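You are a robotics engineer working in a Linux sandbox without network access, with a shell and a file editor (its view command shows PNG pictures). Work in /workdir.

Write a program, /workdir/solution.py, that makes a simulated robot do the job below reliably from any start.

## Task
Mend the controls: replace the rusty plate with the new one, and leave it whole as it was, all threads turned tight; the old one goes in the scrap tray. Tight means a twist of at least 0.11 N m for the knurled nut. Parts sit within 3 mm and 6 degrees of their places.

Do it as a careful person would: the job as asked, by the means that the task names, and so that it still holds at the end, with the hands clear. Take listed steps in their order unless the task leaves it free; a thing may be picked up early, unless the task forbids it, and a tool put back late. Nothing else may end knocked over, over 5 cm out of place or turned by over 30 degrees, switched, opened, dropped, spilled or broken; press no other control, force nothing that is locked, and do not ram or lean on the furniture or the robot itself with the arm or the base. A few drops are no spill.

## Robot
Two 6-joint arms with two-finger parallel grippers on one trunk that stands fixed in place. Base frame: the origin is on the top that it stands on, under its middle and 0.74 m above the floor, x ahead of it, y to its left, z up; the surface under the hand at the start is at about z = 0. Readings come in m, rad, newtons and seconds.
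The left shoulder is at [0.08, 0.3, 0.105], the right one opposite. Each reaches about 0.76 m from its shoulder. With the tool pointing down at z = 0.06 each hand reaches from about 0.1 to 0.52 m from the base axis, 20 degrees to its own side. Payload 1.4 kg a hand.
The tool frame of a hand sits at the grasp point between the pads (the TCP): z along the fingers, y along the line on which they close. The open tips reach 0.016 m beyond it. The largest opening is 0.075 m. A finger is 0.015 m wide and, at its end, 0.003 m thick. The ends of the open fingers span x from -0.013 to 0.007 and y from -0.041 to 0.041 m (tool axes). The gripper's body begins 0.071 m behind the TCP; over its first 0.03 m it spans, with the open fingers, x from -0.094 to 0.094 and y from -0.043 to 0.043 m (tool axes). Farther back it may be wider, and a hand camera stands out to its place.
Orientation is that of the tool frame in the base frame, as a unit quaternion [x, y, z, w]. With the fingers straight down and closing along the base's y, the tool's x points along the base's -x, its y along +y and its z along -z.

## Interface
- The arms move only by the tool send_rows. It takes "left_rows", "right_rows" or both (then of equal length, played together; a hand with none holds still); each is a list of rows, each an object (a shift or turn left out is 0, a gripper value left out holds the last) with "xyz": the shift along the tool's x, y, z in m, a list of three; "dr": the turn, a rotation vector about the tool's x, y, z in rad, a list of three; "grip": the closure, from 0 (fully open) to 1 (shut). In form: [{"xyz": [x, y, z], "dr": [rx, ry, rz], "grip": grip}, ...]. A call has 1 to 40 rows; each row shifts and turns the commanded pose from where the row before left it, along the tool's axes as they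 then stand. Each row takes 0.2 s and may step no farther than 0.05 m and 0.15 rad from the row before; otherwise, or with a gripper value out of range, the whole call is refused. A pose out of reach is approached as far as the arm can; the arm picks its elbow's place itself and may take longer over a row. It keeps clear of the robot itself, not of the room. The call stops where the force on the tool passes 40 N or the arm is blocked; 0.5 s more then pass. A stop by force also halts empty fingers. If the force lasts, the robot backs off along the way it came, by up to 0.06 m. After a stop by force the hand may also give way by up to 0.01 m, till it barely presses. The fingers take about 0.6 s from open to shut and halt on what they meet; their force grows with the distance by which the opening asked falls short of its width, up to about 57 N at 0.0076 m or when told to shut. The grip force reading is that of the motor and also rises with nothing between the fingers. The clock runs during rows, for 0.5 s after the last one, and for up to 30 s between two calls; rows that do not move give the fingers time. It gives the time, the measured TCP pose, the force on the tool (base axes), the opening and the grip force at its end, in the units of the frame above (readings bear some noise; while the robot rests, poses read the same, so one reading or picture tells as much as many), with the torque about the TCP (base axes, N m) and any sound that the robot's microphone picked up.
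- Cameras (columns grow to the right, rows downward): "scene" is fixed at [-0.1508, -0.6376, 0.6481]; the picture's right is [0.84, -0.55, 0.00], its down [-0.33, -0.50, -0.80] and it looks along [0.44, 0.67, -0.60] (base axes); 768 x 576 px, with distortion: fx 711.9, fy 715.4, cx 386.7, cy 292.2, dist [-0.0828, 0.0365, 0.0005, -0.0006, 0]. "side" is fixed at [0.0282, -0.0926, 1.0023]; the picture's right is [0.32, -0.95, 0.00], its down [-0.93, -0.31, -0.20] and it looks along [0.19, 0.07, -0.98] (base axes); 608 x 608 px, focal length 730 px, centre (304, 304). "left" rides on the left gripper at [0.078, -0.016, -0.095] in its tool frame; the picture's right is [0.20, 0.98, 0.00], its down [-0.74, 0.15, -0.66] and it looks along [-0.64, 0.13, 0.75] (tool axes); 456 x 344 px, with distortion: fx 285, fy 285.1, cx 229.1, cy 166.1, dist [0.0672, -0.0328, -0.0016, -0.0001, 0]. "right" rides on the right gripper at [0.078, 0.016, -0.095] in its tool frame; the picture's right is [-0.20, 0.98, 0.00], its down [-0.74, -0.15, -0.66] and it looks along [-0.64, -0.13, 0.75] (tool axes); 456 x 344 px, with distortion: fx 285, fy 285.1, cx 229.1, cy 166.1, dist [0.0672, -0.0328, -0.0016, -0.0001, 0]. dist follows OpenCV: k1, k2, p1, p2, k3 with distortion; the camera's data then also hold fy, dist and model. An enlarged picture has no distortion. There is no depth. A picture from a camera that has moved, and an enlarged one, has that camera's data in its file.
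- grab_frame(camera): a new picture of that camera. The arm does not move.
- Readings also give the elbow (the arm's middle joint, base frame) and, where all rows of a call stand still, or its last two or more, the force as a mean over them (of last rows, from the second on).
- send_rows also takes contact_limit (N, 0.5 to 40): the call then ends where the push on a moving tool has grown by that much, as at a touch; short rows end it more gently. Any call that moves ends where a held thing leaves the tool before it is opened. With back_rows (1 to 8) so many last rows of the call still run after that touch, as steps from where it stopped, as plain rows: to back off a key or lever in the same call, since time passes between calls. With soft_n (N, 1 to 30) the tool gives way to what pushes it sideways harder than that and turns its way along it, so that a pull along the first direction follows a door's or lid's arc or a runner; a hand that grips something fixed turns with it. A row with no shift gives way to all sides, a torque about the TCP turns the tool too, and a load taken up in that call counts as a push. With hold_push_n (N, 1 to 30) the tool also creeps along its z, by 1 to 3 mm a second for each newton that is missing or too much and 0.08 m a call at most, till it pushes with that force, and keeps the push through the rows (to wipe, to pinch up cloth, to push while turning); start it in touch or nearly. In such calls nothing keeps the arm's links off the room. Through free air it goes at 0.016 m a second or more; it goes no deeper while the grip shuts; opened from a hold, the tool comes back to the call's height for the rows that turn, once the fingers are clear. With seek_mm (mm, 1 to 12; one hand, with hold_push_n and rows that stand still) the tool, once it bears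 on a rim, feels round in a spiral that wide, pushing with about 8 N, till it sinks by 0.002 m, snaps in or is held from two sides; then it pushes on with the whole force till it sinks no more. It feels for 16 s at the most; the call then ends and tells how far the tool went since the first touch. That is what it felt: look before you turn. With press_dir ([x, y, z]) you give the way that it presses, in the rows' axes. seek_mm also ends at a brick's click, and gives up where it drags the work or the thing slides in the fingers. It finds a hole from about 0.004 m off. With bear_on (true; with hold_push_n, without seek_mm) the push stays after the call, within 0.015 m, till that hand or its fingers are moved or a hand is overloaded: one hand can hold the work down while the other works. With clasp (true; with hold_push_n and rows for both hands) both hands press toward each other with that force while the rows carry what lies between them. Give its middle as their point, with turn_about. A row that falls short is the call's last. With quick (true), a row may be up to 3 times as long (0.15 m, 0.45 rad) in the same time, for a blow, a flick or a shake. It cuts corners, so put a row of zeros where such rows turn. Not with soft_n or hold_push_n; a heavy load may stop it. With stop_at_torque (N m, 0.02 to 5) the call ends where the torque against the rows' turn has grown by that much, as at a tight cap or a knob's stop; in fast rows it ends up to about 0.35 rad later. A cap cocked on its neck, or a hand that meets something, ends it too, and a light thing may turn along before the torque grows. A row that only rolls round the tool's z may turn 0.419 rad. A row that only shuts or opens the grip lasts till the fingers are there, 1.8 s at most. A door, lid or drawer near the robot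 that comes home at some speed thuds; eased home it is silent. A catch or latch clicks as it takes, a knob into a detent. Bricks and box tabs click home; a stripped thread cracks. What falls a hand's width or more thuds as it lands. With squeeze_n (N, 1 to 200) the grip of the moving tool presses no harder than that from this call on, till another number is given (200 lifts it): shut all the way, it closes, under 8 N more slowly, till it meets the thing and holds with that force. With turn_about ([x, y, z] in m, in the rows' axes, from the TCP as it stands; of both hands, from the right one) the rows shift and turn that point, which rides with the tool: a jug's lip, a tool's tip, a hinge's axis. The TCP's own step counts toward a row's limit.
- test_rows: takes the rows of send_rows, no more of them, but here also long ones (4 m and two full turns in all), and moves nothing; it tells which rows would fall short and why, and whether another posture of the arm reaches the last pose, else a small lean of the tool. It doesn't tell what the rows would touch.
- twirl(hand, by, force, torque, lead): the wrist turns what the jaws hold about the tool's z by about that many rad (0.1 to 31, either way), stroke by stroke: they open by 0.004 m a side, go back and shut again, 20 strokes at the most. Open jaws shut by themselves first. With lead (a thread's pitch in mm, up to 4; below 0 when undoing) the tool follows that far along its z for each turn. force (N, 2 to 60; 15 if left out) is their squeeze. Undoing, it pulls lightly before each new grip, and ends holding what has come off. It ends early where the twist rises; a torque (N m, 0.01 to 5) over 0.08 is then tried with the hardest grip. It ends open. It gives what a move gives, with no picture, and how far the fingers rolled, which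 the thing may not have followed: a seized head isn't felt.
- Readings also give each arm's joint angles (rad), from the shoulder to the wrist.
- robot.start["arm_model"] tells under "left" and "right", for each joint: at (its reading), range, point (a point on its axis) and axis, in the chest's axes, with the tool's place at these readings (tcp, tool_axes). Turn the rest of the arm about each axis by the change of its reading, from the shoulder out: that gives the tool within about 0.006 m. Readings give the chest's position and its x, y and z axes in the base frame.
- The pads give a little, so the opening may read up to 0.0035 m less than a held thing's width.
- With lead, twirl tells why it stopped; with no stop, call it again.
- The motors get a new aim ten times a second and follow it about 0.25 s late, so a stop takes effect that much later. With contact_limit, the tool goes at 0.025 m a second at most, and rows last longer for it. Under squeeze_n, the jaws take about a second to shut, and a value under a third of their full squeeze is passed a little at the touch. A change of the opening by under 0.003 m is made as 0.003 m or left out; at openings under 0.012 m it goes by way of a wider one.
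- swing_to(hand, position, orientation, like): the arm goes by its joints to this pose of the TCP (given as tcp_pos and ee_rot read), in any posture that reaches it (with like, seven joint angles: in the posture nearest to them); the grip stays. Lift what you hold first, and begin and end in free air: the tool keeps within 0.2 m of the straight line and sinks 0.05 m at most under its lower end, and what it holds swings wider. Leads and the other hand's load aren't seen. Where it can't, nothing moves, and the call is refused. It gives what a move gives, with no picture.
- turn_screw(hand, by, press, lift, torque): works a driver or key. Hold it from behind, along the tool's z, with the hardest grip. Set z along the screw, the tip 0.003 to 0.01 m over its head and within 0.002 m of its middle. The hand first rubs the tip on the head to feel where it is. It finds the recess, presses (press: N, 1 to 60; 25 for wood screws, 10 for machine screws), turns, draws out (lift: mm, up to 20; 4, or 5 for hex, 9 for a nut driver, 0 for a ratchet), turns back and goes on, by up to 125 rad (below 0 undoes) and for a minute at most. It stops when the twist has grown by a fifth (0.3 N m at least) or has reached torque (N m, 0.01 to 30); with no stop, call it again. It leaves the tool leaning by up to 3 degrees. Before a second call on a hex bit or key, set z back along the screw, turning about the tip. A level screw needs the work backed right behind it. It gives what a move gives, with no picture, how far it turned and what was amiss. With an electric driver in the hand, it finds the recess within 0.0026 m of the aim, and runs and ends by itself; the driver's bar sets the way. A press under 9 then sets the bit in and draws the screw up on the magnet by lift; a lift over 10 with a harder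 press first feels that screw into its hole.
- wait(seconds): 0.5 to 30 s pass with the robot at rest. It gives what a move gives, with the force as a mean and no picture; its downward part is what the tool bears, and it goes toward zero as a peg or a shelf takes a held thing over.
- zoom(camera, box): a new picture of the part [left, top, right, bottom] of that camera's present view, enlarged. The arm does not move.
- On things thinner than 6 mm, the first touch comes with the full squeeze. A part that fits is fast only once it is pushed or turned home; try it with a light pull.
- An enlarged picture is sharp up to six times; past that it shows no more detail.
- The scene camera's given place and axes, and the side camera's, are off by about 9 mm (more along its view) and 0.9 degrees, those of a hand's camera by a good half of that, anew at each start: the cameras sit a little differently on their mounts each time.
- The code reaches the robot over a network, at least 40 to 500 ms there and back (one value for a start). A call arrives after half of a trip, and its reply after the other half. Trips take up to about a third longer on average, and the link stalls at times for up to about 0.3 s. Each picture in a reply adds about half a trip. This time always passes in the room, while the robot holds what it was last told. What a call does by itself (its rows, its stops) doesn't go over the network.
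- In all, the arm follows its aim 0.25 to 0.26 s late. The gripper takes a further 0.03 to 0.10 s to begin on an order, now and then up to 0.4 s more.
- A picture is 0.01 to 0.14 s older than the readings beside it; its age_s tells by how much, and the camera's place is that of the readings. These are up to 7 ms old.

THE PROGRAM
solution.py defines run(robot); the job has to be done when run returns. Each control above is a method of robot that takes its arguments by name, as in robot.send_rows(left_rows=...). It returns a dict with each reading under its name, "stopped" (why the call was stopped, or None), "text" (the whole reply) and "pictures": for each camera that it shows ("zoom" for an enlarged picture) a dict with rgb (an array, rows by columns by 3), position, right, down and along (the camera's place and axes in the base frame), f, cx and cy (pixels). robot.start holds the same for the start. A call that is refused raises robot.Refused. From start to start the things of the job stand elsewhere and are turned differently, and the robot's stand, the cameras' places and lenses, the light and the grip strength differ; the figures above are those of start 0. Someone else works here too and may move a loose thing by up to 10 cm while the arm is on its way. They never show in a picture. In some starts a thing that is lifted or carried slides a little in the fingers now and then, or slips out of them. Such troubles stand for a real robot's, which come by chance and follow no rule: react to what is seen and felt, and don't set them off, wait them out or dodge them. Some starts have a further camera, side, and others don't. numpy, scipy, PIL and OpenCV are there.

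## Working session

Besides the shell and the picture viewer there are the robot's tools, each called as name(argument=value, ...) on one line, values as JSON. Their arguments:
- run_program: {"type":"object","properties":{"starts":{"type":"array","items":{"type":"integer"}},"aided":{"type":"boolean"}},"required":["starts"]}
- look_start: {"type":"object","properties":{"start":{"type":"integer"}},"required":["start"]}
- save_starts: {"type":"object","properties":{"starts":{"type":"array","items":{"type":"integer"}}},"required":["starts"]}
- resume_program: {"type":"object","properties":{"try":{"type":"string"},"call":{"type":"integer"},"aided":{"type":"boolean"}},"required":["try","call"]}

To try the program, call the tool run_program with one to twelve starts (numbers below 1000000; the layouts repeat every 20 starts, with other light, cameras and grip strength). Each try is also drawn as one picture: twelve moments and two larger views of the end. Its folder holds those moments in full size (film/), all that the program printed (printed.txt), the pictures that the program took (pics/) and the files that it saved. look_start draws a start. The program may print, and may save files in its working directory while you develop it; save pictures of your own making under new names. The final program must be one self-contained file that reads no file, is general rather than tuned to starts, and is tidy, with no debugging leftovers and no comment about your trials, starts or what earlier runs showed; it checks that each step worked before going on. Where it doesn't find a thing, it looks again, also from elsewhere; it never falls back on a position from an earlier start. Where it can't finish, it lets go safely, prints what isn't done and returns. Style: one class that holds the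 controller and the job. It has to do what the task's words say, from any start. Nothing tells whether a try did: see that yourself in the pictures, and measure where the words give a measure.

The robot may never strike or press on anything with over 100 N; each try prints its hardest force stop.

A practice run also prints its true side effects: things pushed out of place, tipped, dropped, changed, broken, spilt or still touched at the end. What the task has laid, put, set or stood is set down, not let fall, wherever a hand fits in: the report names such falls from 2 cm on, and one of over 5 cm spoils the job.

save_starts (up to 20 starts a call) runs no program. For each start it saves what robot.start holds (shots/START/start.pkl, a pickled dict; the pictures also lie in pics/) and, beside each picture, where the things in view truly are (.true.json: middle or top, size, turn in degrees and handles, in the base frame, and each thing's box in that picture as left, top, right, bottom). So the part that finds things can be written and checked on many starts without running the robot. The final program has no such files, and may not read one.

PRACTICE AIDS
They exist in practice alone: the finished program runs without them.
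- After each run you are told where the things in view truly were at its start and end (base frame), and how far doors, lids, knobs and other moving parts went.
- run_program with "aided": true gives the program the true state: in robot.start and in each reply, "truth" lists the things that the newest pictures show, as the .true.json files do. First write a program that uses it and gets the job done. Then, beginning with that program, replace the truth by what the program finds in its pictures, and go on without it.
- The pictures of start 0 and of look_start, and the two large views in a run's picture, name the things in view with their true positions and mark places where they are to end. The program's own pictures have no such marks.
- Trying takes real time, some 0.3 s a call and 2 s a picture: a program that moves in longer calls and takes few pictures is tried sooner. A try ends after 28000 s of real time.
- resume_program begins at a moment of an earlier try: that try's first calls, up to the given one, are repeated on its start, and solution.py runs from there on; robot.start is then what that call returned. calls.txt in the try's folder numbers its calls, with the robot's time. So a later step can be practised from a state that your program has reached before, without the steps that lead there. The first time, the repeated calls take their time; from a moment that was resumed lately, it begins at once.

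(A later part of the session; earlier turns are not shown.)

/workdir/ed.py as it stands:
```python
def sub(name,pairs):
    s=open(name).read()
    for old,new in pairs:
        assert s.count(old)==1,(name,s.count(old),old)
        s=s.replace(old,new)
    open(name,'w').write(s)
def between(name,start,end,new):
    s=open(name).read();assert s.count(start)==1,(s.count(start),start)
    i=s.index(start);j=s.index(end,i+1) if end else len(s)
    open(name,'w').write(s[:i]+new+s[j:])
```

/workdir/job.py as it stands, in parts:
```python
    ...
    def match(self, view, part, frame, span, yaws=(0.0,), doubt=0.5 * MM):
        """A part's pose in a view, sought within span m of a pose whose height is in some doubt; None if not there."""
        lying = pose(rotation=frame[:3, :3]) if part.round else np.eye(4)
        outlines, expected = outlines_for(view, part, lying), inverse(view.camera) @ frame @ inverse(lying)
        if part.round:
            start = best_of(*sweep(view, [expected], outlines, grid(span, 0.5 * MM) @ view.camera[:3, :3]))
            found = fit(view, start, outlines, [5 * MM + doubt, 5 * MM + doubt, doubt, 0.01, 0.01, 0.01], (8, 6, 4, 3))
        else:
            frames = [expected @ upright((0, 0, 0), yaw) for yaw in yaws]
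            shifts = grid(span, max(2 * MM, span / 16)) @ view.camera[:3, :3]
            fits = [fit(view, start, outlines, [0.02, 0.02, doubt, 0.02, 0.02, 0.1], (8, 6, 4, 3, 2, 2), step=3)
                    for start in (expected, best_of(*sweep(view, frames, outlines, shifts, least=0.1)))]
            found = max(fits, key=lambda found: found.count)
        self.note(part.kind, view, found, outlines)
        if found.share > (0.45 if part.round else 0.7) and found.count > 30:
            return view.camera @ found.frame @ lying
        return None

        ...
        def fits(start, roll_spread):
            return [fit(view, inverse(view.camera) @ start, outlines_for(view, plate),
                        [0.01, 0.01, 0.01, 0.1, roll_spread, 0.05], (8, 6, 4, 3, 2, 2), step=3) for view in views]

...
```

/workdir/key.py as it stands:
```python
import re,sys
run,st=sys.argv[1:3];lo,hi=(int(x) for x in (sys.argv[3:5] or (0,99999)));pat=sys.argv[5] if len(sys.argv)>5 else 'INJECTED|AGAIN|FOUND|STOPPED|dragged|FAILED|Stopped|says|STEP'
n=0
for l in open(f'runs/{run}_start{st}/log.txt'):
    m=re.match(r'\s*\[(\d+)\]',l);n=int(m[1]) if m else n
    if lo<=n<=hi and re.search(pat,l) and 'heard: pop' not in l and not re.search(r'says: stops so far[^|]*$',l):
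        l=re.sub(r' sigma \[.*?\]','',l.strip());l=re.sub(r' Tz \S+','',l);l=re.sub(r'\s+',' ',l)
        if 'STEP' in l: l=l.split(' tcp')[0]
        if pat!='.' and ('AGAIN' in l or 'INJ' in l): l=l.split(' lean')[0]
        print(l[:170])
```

```bash
cd /workdir && python3 key.py 041 43 560 640 . | cut -c1-170 | head -30; python3 key.py 041 32 344 420 . | cut -c1-150 | grep -v 'share 0.[0-4]' | head -30;  python3 key.py 041 36 335 400 . | cut -c1-150 | grep -v 'share 0.[0-4]' | head -20
```

```text
[560] down 63 [0. 0.] foot 63.2 L t 1002 tcp [ 0.2 46.6 80.4] lean [ 0.1 -0.9] yaw -72.4 F [2.8, -2.3, 5.3] w 17.8 42.0
[561] circled foot 58.4 L t 1010 tcp [ 0.5 47.9 75.6] lean [ 0.4 -0.5] yaw -72.6 F [3.6, -2.3, 0.7] w 17.8 41.5
[563] heard: snap L t 1013 tcp [ 0.7 47.9 68.9] lean [ 1. -0.7] yaw -72.6 F [0.5, -1.5, 14.3] w 17.8 41.7
[563] pushed 51.7 True L t 1013 tcp [ 0.7 47.9 68.9] lean [ 1. -0.7] yaw -72.6 F [0.5, -1.5, 14.3] w 17.8 41.7
[567] fit jig share 0.88 n 224 at [ 0.12 1.08 -0.52]
[568] fit knob share 0.71 n 114 at [-0.21 49.15 53.52]
[568] height on post [-0.16 1.15 1.52] L t 1017 tcp [-0.7 48.4 97.3] lean [ 0.2 -0.7] yaw -72.8 F [-0.3, -0.7, -1.5] w 38.0 0.0
[568] STEP fit_knob knob1 L t 1017
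[571] fit knob share 0.82 n 88 at [76.77 1.71 0.56]
[574] fit knob share 0.82 n 115 at [77.78 3.17 0.64]
[580] taking L t 1029 tcp [78.3 3.3 18. ] lean [-0.2 0.2] yaw -72.6 F [0.3, 0.4, -0.5] w 38.0 0.0
[581] took L t 1030 tcp [78.8 3.2 18.8] lean [-0. 0.] yaw -72.9 F [2.0, -1.4, 0.3] w 17.8 41.8
[582] lifted L t 1032 tcp [78.9 4.2 41.7] lean [-0.1 0.1] yaw -72.9 F [-1.2, 0.1, -0.3] w 17.8 41.5
[585] fit held share 0.81 n 73 at [ 3.13 0.22 75.14]
[592] down 63 [0. 0.] foot 62.9 L t 1041 tcp [ 0.4 -0.8 81.4] lean [0.4 0. ] yaw -36.1 F [2.6, -1.1, 3.6] w 17.8 41.9
[593] circled foot 62.9 L t 1048 tcp [-0.8 -0.4 81.4] lean [0.5 0.1] yaw -36.3 F [3.7, -1.5, 3.4] w 17.8 41.8
[599] down 63 [0. 0.] foot 60.3 L t 1054 tcp [-0.7 0.9 78.8] lean [-0. -0.1] yaw -36.0 F [-0.9, 0.6, 0.7] w 17.8 41.6
[601] heard: snap L t 1057 tcp [-0.6 0.6 69.9] lean [ 0.2 -0.1] yaw -36.1 F [3.6, -3.3, 14.4] w 17.8 41.8
[601] pushed 51.4 True L t 1057 tcp [-0.6 0.6 69.9] lean [ 0.2 -0.1] yaw -36.1 F [3.6, -3.3, 14.4] w 17.8 41.8
[606] fit knob share 0.71 n 113 at [-1.66 0.72 52.51]
[606] height on post [-1.63 0.79 0.51] L t 1060 tcp [-1.6 1.4 94. ] lean [-1. 0.5] yaw -36.4 F [-3.1, 2.0, -3.0] w 38.0 0.1
[606] STEP fit_knob knob2 L t 1060
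[609] fit knob share 0.83 n 88 at [ 81.82 -46.97 0.49]
[613] fit knob share 0.66 n 92 at [ 82.15 -45.6 0.38]
[618] taking L t 1072 tcp [ 82.3 -44.8 17.4] lean [0. 0.1] yaw -79.4 F [-0.9, 0.8, -1.0] w 38.0 0.1
[619] took L t 1074 tcp [ 83.1 -45.5 17. ] lean [0.3 0.1] yaw -79.5 F [-0.6, 0.7, 0.2] w 17.8 42.0
[620] lifted L t 1075 tcp [ 83.7 -44. 38.5] lean [-0.1 0.2] yaw -80.0 F [-0.5, 0.7, -1.3] w 17.8 41.9
[623] fit held share 0.91 n 80 at [ 1.1 -45.27 74.17]
[631] down 63 [0. 0.] foot 63.4 L t 1085 tcp [ 1. -49.8 79.5] lean [ 0.8 -0.6] yaw -43.7 F [4.6, -4.3, 3.8] w 17.8 41.7
[632] circled foot 63.3 L t 1092 tcp [ 1.1 -49.3 79.4] lean [ 0.8 -0.6] yaw -43.7 F [2.5, -2.8, 3.8] w 17.8 41.9
[344] fit nut share 0.51 n 36 at [22.48 76.85 26.22]
[351] fit nut share 0.89 n 49 at [-113.97 131. 3.13]
[353] fit nut share 0.89 n 91 at [-113.82 129.32 3.43]
[355] fit nut share 0.90 n 92 at [-114.02 131.48 2.85]
[358] fit nut share 0.65 n 52 at [-113.81 129.47 0.16]
[360] fit nut share 0.68 n 71 at [-114.29 129.76 0.36]
[362] taking L t 648 tcp [-113.2 129. 18.9] lean [ 0.3 -0.5] yaw -75.1 F [1.2, -4.6, 8.1] w 29.6 0.1
[363] took L t 650 tcp [-115.4 128.5 18.5] lean [-0.2 -0.6] yaw -75.3 F [-0.5, 0.6, 6.7] w 14.8 33.7
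[364] lifted L t 652 tcp [-115.9 130. 40.9] lean [-0.5 -0. ] yaw -75.5 F [-0.6, 0.1, -1.7] w 14.8 33.7
[367] fit held share 0.94 n 75 at [-0.8 50.01 75.15]
[369] fit jig share 0.87 n 203 at [-0.43 0.48 0.04]
[372] down 63 [0. 0.] foot 60.8 L t 660 tcp [ 1.4 45.6 77.7] lean [-1.1 1.7] yaw -58.9 F [-0.6, -0.9, 1.2] w 14.8 34.0
[376] down 51 [0. 0.] foot 47.9 L t 664 tcp [ 0.9 45.2 64.8] lean [-1. 1.5] yaw -59.3 F [2.2, -2.1, 2.1] w 14.8 33.5
[377] started L t 669 tcp [-0.7 46.1 65.3] lean [-0.1 -0.5] yaw -167.7 F [-0.8, -1.2, 5.8] w 14.8 33.3
[379] settled L t 674 tcp [ 0.3 48.4 62.9] lean [-0.2 0. ] yaw 50.0 F [0.5, 0.4, -0.1] w 25.8 0.2
[380] rolled L t 678 tcp [-0.1 46.2 63.2] lean [-0.3 -1.1] yaw -167.1 F [1.0, -4.1, 2.0] w 14.4 37.4
[381] settled L t 682 tcp [ 0.9 49.1 62.9] lean [-0.1 -0.2] yaw 49.8 F [3.6, -6.4, 1.3] w 25.5 0.1
[382] rolled L t 686 tcp [-1.3 45.7 63.5] lean [-0.5 -1. ] yaw -167.4 F [3.2, -4.5, 3.9] w 14.4 33.6
[383] settled L t 690 tcp [-0.4 47.5 62.3] lean [-0.1 -0. ] yaw 49.6 F [3.4, -4.1, 1.1] w 25.5 0.1
[384] rolled L t 694 tcp [-0.1 46.6 62.6] lean [-0.6 -0.8] yaw -167.3 F [-0.5, 1.5, -0.4] w 14.8 37.8
[385] settled L t 697 tcp [ 0. 48.7 61.9] lean [-0.3 0.1] yaw 50.1 F [2.8, -2.7, 1.3] w 25.8 0.1
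[386] rolled L t 701 tcp [-0.1 46.1 62.8] lean [-0.7 -0.6] yaw -166.6 F [0.1, -0.6, 0.8] w 14.8 37.0
[387] settled L t 705 tcp [ 0.3 48.3 62.5] lean [-0.2 0. ] yaw 49.9 F [3.2, -5.8, 1.7] w 25.8 0.1
[388] rolled L t 709 tcp [-0.4 46.3 63.6] lean [-0.3 -0.7] yaw -166.9 F [1.0, -1.4, 1.4] w 14.8 37.8
[389] settled L t 713 tcp [ 1.1 47.3 60.9] lean [-0.3 -0.1] yaw 50.4 F [1.7, -2.3, 0.4] w 25.8 0.1
[390] rolled L t 717 tcp [-0.5 45.6 62. ] lean [-0.2 -0.8] yaw -166.6 F [1.3, -3.9, 2.8] w 14.4 37.1
[391] settled L t 721 tcp [ 1.6 47.1 60.7] lean [ 0.1 -0.2] yaw 50.0 F [1.5, -1.7, 0.9] w 25.5 0.2
[392] rolled L t 725 tcp [-0.1 46.3 61.9] lean [-0.3 -1. ] yaw -166.8 F [2.6, -5.5, 2.6] w 14.8 36.3
[393] settled L t 729 tcp [ 0.3 47.5 60.8] lean [-0.3 -0.1] yaw 49.8 F [1.5, -0.2, -0.2] w 25.8 0.1
[394] rolled L t 733 tcp [-0.2 46.1 62. ] lean [-0.2 -0.8] yaw -166.9 F [1.1, -3.6, 2.7] w 14.8 37.6
[341] fit nut share 0.94 n 80 at [-138.92 48.3 1.51]
[343] fit nut share 0.90 n 93 at [-140.08 46.96 1.09]
[345] fit nut share 0.91 n 94 at [-141.19 47.93 1.07]
[348] fit nut share 0.95 n 76 at [-141.45 46.96 0.16]
[351] fit nut share 0.93 n 98 at [-141.83 46.94 0.54]
[351] taking L t 694 tcp [-140.7 46.7 17.2] lean [ 0.1 -0.1] yaw -70.5 F [1.4, -0.8, 3.1] w 30.2 0.0
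[352] took L t 697 tcp [-141.7 46.2 16.7] lean [-0.3 -0.3] yaw -70.3 F [1.0, -1.8, 3.1] w 14.8 29.3
[353] lifted L t 700 tcp [-142.5 48. 39. ] lean [-0.6 0.4] yaw -70.3 F [0.6, -0.2, -1.9] w 14.8 29.6
[356] fit held share 1.00 n 75 at [ 1.59 49.93 75.05]
[365] down 63 [0. 0.] foot 61.9 L t 714 tcp [ 2.1 45.4 77.8] lean [-0.1 0.2] yaw -45.0 F [0.6, -0.2, 1.2] w 14.8 29.2
[366] circled foot 58.9 L t 722 tcp [ 1. 46.6 74.7] lean [-0.2 1.1] yaw -44.8 F [5.3, -4.1, 1.0] w 14.8 29.1
[369] down 51 [0. 0.] foot 52.1 L t 726 tcp [ 1.2 46.8 67.9] lean [-0.4 0.3] yaw -44.7 F [1.0, -1.4, 2.9] w 14.8 29.4
[370] circled foot 49.1 L t 734 tcp [ 1. 47.5 64.9] lean [-0.4 0.5] yaw -45.2 F [2.4, -1.7, 2.4] w 14.8 29.3
[371] started L t 738 tcp [ 0.6 46.9 64.4] lean [ 0.6 -0.9] yaw -153.6 F [1.9, -1.9, 2.8] w 14.8 29.3
[372] settled L t 742 tcp [-0.1 47.2 64.9] lean [-0. -0.3] yaw 63.5 F [-3.1, 1.9, -1.5] w 25.7 0.1
[373] rolled L t 746 tcp [ 2.1 47.2 64.4] lean [ 0.6 -0.7] yaw -153.3 F [4.0, -2.4, 2.4] w 14.6 35.1
[374] settled L t 751 tcp [-1.3 47.3 65.1] lean [ 0. -0.6] yaw 63.7 F [-4.2, 0.8, -1.1] w 25.5 0.1
[375] rolled L t 755 tcp [ 2.3 47.7 64.3] lean [ 0.5 -0.7] yaw -153.0 F [0.1, 3.3, -0.3] w 14.8 34.9
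[377] settled L t 760 tcp [-0.6 47.4 63.6] lean [ 0.1 -0.1] yaw 64.3 F [-2.4, 2.6, -1.1] w 25.7 0.1
[378] rolled L t 764 tcp [ 2.1 47.8 63.2] lean [-0. -0.5] yaw -152.7 F [2.6, -3.0, 2.3] w 14.8 34.9
```

```bash
cd /workdir && ls runs/041_start43/pics | grep -c png; ls runs/041_start43/pics | tail -30 | tr '\n' ' '; ls runs/041_start43/film
```

```text
119
652_zoom.json 652_zoom.png 657_zoom.json 657_zoom.png 660_zoom.json 660_zoom.png 670_left.json 670_left.png 671_zoom.json 671_zoom.png 673_left.json 673_left.png 692_left.json 692_left.png 693_zoom.json 693_zoom.png 698_zoom.json 698_zoom.png 702_zoom.json 702_zoom.png 711_left.json 711_left.png 712_zoom.json 712_zoom.png 714_left.json 714_left.png 735_left.json 735_left.png 736_zoom.json 736_zoom.png 00_0s.png
01_33s.png
02_79s.png
03_123s.png
04_181s.png
05_254s.png
06_397s.png
07_553s.png
08_686s.png
09_804s.png
10_998s.png
11_1116s.png
```

View /workdir/runs/041_start43/film.png

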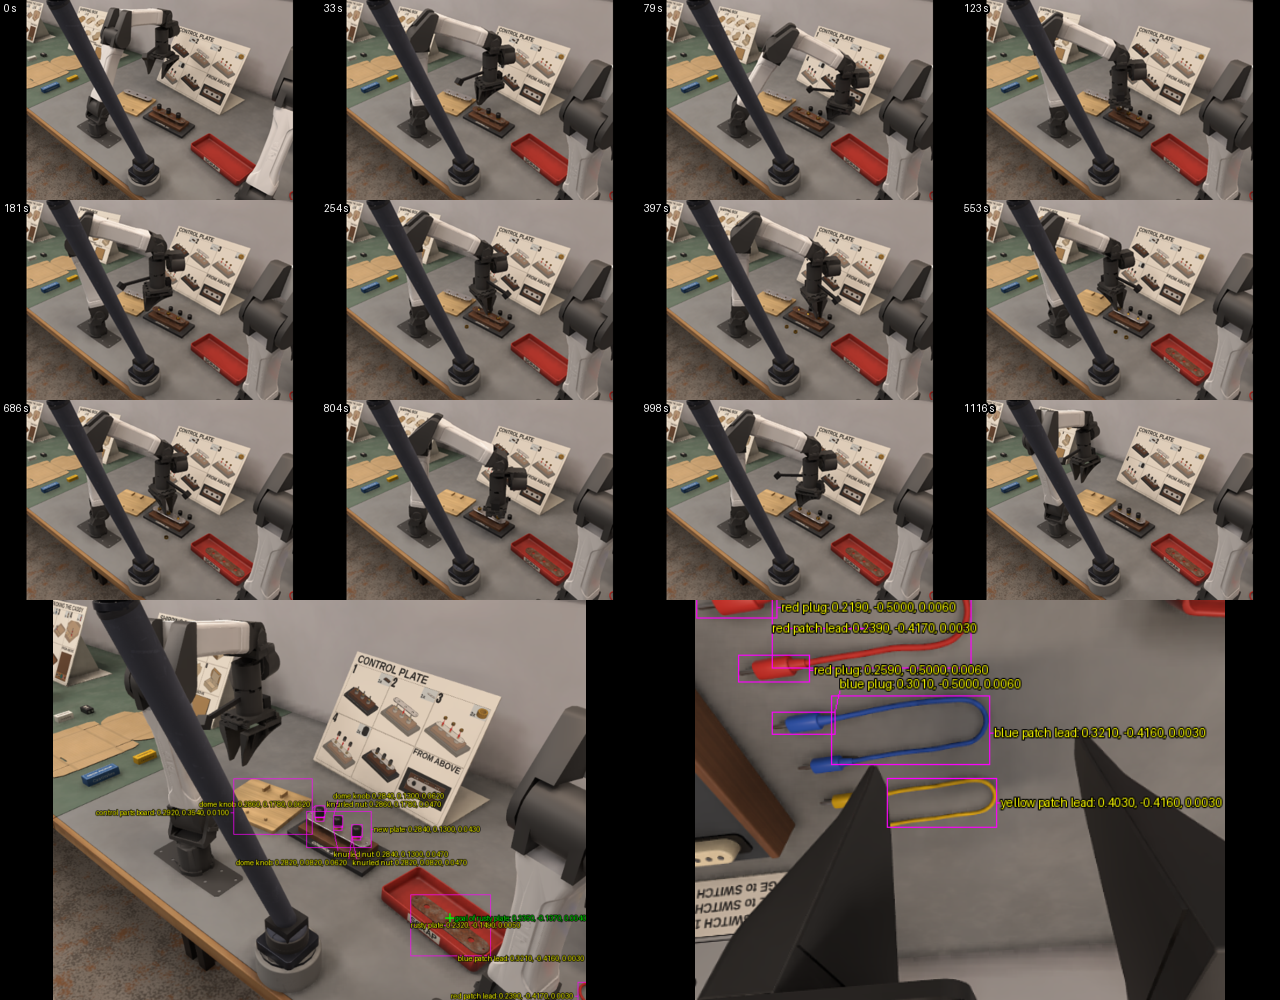

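```bash
cd /workdir && for s in 32 37 39 43 35 36; do echo == $s; awk '/STEP scrap/{f=1} /STEP fit_plate/{f=0} f' runs/041_start$s/log.txt | grep -v 'fit jig' | cut -c1-130 | head -9; done
```

```text
== 32
[257] STEP scrap rust1 L t 498 tcp [-79.   51.3  37.2] lean [-1.   3.3] yaw -72.7 F [0.5, 0.0, -1.8] Tz 0.02 w 29.6 0.0
   [262] fit tray share 0.79 n 149 at [  42.34 -236.44   -0.12]
[273] took R t 523 tcp [ 0.6  1.  52.3] lean [ 0.1 -0.1] yaw 90.1 F [0.5, 0.8, 0.0] Tz -0.02 w 33.4 33.2
[274] lifted R t 525 tcp [ 1.4  2.1 79.5] lean [-0.3 -0.6] yaw 90.1 F [0.1, -0.9, -2.9] Tz -0.03 w 33.4 33.1
   [276] fit tray share 0.99 n 106 at [  48.54 -226.51   -0.73]
   [277] fit held share 0.96 n 182 at [  42.19 -236.19   86.7 ]
[280] setting down R t 533 tcp [  49.  -225.7   20.1] lean [-0.3  0.6] yaw 69.8 F [0.7, -0.7, 2.6] Tz -0.03 w 33.4 32.8
[285] AGAIN scrap 0 R t 538 tcp [  48.7 -224.6   49.4] lean [-0.5  0.6] yaw 70.0 F [-1.4, -0.8, -1.5] Tz 0.01 w 52.4 0.2
   [289] fit tray share 0.76 n 147 at [  43.97 -236.25   -0.69]
== 37
[222] STEP scrap rust1 L t 418 tcp [-77.2 -46.3  40.2] lean [-0.1  0.9] yaw -62.4 F [-0.2, 0.6, -1.2] Tz -0.01 w 29.6 0.0
   [233] fit tray share 0.71 n 142 at [  38.68 -288.54    0.33]
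[242] took R t 447 tcp [-0.1 -0.2 54.5] lean [-0.2  2.4] yaw 90.1 F [2.0, 4.3, 0.8] Tz -0.01 w 33.4 30.4
[243] lifted R t 449 tcp [ 0.3  1.2 89.1] lean [-0.1  2.8] yaw 90.3 F [-3.7, -6.7, -3.2] Tz -0.06 w 33.4 30.4
   [245] fit tray share 1.00 n 105 at [  40.9  -278.59   -0.77]
   [246] fit held share 0.91 n 167 at [  37.12 -287.2    87.93]
[250] setting down R t 458 tcp [  41.8 -278.5   20.2] lean [-0.2  2.7] yaw 78.1 F [1.1, 1.0, 1.4] Tz 0.01 w 33.4 30.3
[255] AGAIN scrap 0 R t 462 tcp [  40.8 -278.2   50.1] lean [-0.3  2.7] yaw 78.1 F [-0.6, -0.7, -1.7] Tz -0.02 w 52.4 0.1
   [259] fit tray share 0.77 n 147 at [  38.05 -288.9    -0.4 ]
== 39
[223] STEP scrap rust1 L t 432 tcp [-79.2  48.9  40.2] lean [-1.2  2.4] yaw -72.7 F [-0.5, 0.1, -1.1] Tz 0.02 w 29.6 0.1
   [228] fit tray share 0.71 n 150 at [  25.8  -268.19   -0.66]
[238] took R t 453 tcp [ 1.5 -0.3 51.9] lean [-0.  -0.2] yaw 90.1 F [-1.6, -3.3, -0.1] Tz -0.02 w 33.3 34.9
[239] lifted R t 455 tcp [ 1.3  0.7 78.9] lean [-0.3 -0.6] yaw 90.2 F [-0.4, -1.4, -2.3] Tz 0.01 w 33.3 35.2
   [241] fit tray share 1.00 n 106 at [  27.68 -258.12    0.56]
   [242] fit held share 0.95 n 180 at [  23.33 -267.44   82.2 ]
[245] setting down R t 462 tcp [  29.2 -256.4   21.4] lean [-0.3  0. ] yaw 74.2 F [0.8, -0.9, 2.5] Tz -0.02 w 33.3 35.2
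[250] AGAIN scrap 0 R t 468 tcp [  26.1 -257.5   48.7] lean [-0.8 -0.2] yaw 74.0 F [-0.3, -0.1, -1.8] Tz -0.02 w 52.4 0.1
   [254] fit tray share 0.88 n 179 at [  25.06 -268.24   -0.07]
== 43
[214] STEP scrap rust1 L t 411 tcp [-78.5 -49.   57.3] lean [-1.6  2.2] yaw -55.0 F [0.1, 0.4, -1.6] Tz -0.04 w 29.7 0.0
   [225] fit tray share 0.80 n 111 at [ -46.96 -279.01   -0.01]
[234] took R t 441 tcp [ 0.2  1.5 55.9] lean [ 0.1 13.9] yaw 90.0 F [0.2, 0.9, -0.3] Tz 0.01 w 33.1 30.6
[235] lifted R t 443 tcp [ 1.   2.  91.7] lean [ 0.3 14.6] yaw 90.0 F [0.0, 1.8, -1.7] Tz 0.03 w 33.1 31.1
   [237] fit tray share 1.00 n 101 at [ -48.98 -278.18   -1.8 ]
   [238] fit held share 0.89 n 167 at [ -47.2  -279.37   88.5 ]
[242] setting down R t 451 tcp [ -48.5 -276.8   19.5] lean [ 1.1 13.4] yaw 77.4 F [0.2, 0.2, -0.2] Tz -0.03 w 33.1 30.6
[247] AGAIN scrap 0 R t 456 tcp [ -48.3 -274.3   49.2] lean [ 1.  13.5] yaw 77.7 F [0.0, -0.5, -2.2] Tz 0.04 w 52.0 0.0
   [251] fit tray share 0.88 n 147 at [ -48.47 -271.33   -0.27]
== 35
[241] STEP scrap rust1 L t 454 tcp [-79.4  48.1  43.8] lean [-1.7  2.5] yaw -64.8 F [-0.5, 0.3, -0.7] Tz -0.03 w 29.7 0.0
   [246] fit tray share 0.99 n 169 at [ -17.73 -239.8    -0.62]
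[257] took R t 476 tcp [-1.1 -0.2 52.8] lean [0.2 0. ] yaw 90.2 F [-3.4, -5.9, -0.7] Tz 0.06 w 33.5 32.5
[258] lifted R t 478 tcp [-1.5 -1.  82.3] lean [ 0.2 -0.3] yaw 90.4 F [0.1, -0.6, -2.3] Tz 0.01 w 33.5 32.8
   [260] fit tray share 1.00 n 109 at [ -18.27 -239.66    0.2 ]
   [261] fit held share 0.91 n 166 at [ -17.99 -239.8    86.67]
[265] setting down R t 487 tcp [ -17.8 -239.9   21.4] lean [-0.3  1.1] yaw 76.0 F [-2.6, -0.8, 4.0] Tz -0.01 w 33.5 32.6
[270] AGAIN scrap 0 R t 492 tcp [ -18.4 -238.3   49.3] lean [-0.8  1. ] yaw 76.1 F [1.2, -1.0, -1.7] Tz 0.01 w 52.5 0.1
   [274] fit tray share 0.86 n 153 at [ -18.58 -239.67   -0.2 ]
== 36
[242] STEP scrap rust1 L t 521 tcp [-77.6  51.5  43.6] lean [-0.1  0.7] yaw -57.3 F [1.0, 1.1, -0.9] Tz -0.03 w 29.9 0.0
   [247] fit tray share 0.83 n 124 at [ -42.93 -272.18   -0.12]
[259] took R t 550 tcp [ 0.2  0.1 55.1] lean [0.2 0.3] yaw 89.8 F [-1.7, -2.3, -1.1] Tz 0.01 w 33.3 29.9
[260] lifted R t 552 tcp [ 1.  -0.3 87. ] lean [0.1 0.2] yaw 89.7 F [-1.6, -1.6, -1.8] Tz 0.01 w 33.3 30.1
   [262] fit tray share 1.00 n 115 at [ -39.51 -273.09   -0.19]
   [263] fit held share 0.92 n 169 at [ -42.06 -271.99   89.38]
[267] setting down R t 563 tcp [ -38.8 -271.8   21.1] lean [-0.7  0.6] yaw 82.7 F [0.3, -0.4, 3.4] Tz -0.02 w 33.3 29.9
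[271] AGAIN scrap 0 R t 568 tcp [ -40.  -273.3   47.7] lean [-1.2  0.3] yaw 83.2 F [-0.5, 0.2, -4.9] Tz -0.08 w 52.5 0.1
   [275] fit tray share 0.75 n 162 at [ -40.05 -269.95   -1.  ]
```

```bash
cd /workdir && python3 - <<'E'
from ed import *
sub('job.py',[
("""            found = max(fits, key=lambda found: found.count)
""","""            found = fits[0] if fits[0].share > 0.95 else max(fits, key=lambda found: found.count)
"""),
])
E
cat devwrap_inject.py; python3 key.py 041 41 236 285 . | cut -c1-150 | grep -v 'fit jig'
```

```text
import sys; sys.path.insert(0,'/workdir')
import dev
ns=dev.load('geo.py','core.py','job.py')
def run(robot): dev.full(ns,robot,{'knob':0.015,'nut':0.015,'rusty plate':0.03,'new plate':0.02})
[242] took R t 484 tcp [ 0.6 1.4 56.8] lean [0.1 0.2] yaw 89.8 F [0.7, 1.9, 0.8] w 33.0 35.3
[243] stopped in row 6 (right hand): the held thing left the tool; the commanded pose is now the measured one R t 486 tcp [ 0.3 2.8 81. ] lean [0.2 0.
[244] stopped in row 1 (right hand): the force on the tool changed by as much as was asked; the commanded pose now l R t 487 tcp [ 1.7 2.3 81.5] lean 
[245] TROUBLE slipped R t 489 tcp [ 0.9 2.9 81.3] lean [0.3 0.6] yaw 89.6 F [-0.1, 0.5, 0.2] w 15.0 0.2
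[245] AGAIN scrap 0 R t 489 tcp [ 0.9 2.9 81.3] lean [0.3 0.6] yaw 89.6 F [-0.1, 0.5, 0.2] w 15.0 0.2
[249] fit tray share 0.71 n 154 at [ -21.18 -279.83 0.57]
[251] fit rusty plate share 0.87 n 159 at [-0.16 0.41 42.95]
[253] fit rusty plate share 0.87 n 160 at [-0.14 0.43 42.89]
[253] fit rusty plate share 0.85 n 166 at [ 1.23 0.13 41.69]
[260] levelled R t 520 tcp [ 0.5 -24.9 59.7] lean [0.1 0.4] yaw 90.4 F [1.7, 5.5, 5.9] w 18.0 0.1
[263] fit rusty plate share 0.81 n 164 at [-0.15 0.27 42.36]
[263] height on post [-0.16 0.27 0.36] R t 523 tcp [ -0. -24.5 91.1] lean [0.2 0.3] yaw 90.4 F [-2.7, -6.3, -2.7] w 74.7 0.1
[272] took R t 533 tcp [ 0.1 -0.4 52.1] lean [-0. -0.] yaw 90.2 F [0.6, 3.2, 0.3] w 33.4 32.3
[273] lifted R t 536 tcp [-0.6 -1.2 85.3] lean [0. 0.2] yaw 90.2 F [0.1, 0.0, -1.0] w 33.4 32.6
[275] fit tray share 0.80 n 82 at [ -26.17 -271.28 0.36]
[276] fit held share 0.81 n 150 at [ -22.3 -278.84 90.57]
[280] setting down R t 545 tcp [ -25. -270. 24.4] lean [-3.9 0.2] yaw 115.8 F [-2.4, 1.2, 8.9] w 33.4 32.7
[282] AGAIN scrap 1 R t 548 tcp [ -27. -273.3 44.4] lean [-4.2 -0.4] yaw 115.9 F [-2.1, -0.6, -2.1] w 52.4 0.1
```

```bash
cd /workdir && cp devwrap_inject.py solution.py
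```

```text
(no output)
```

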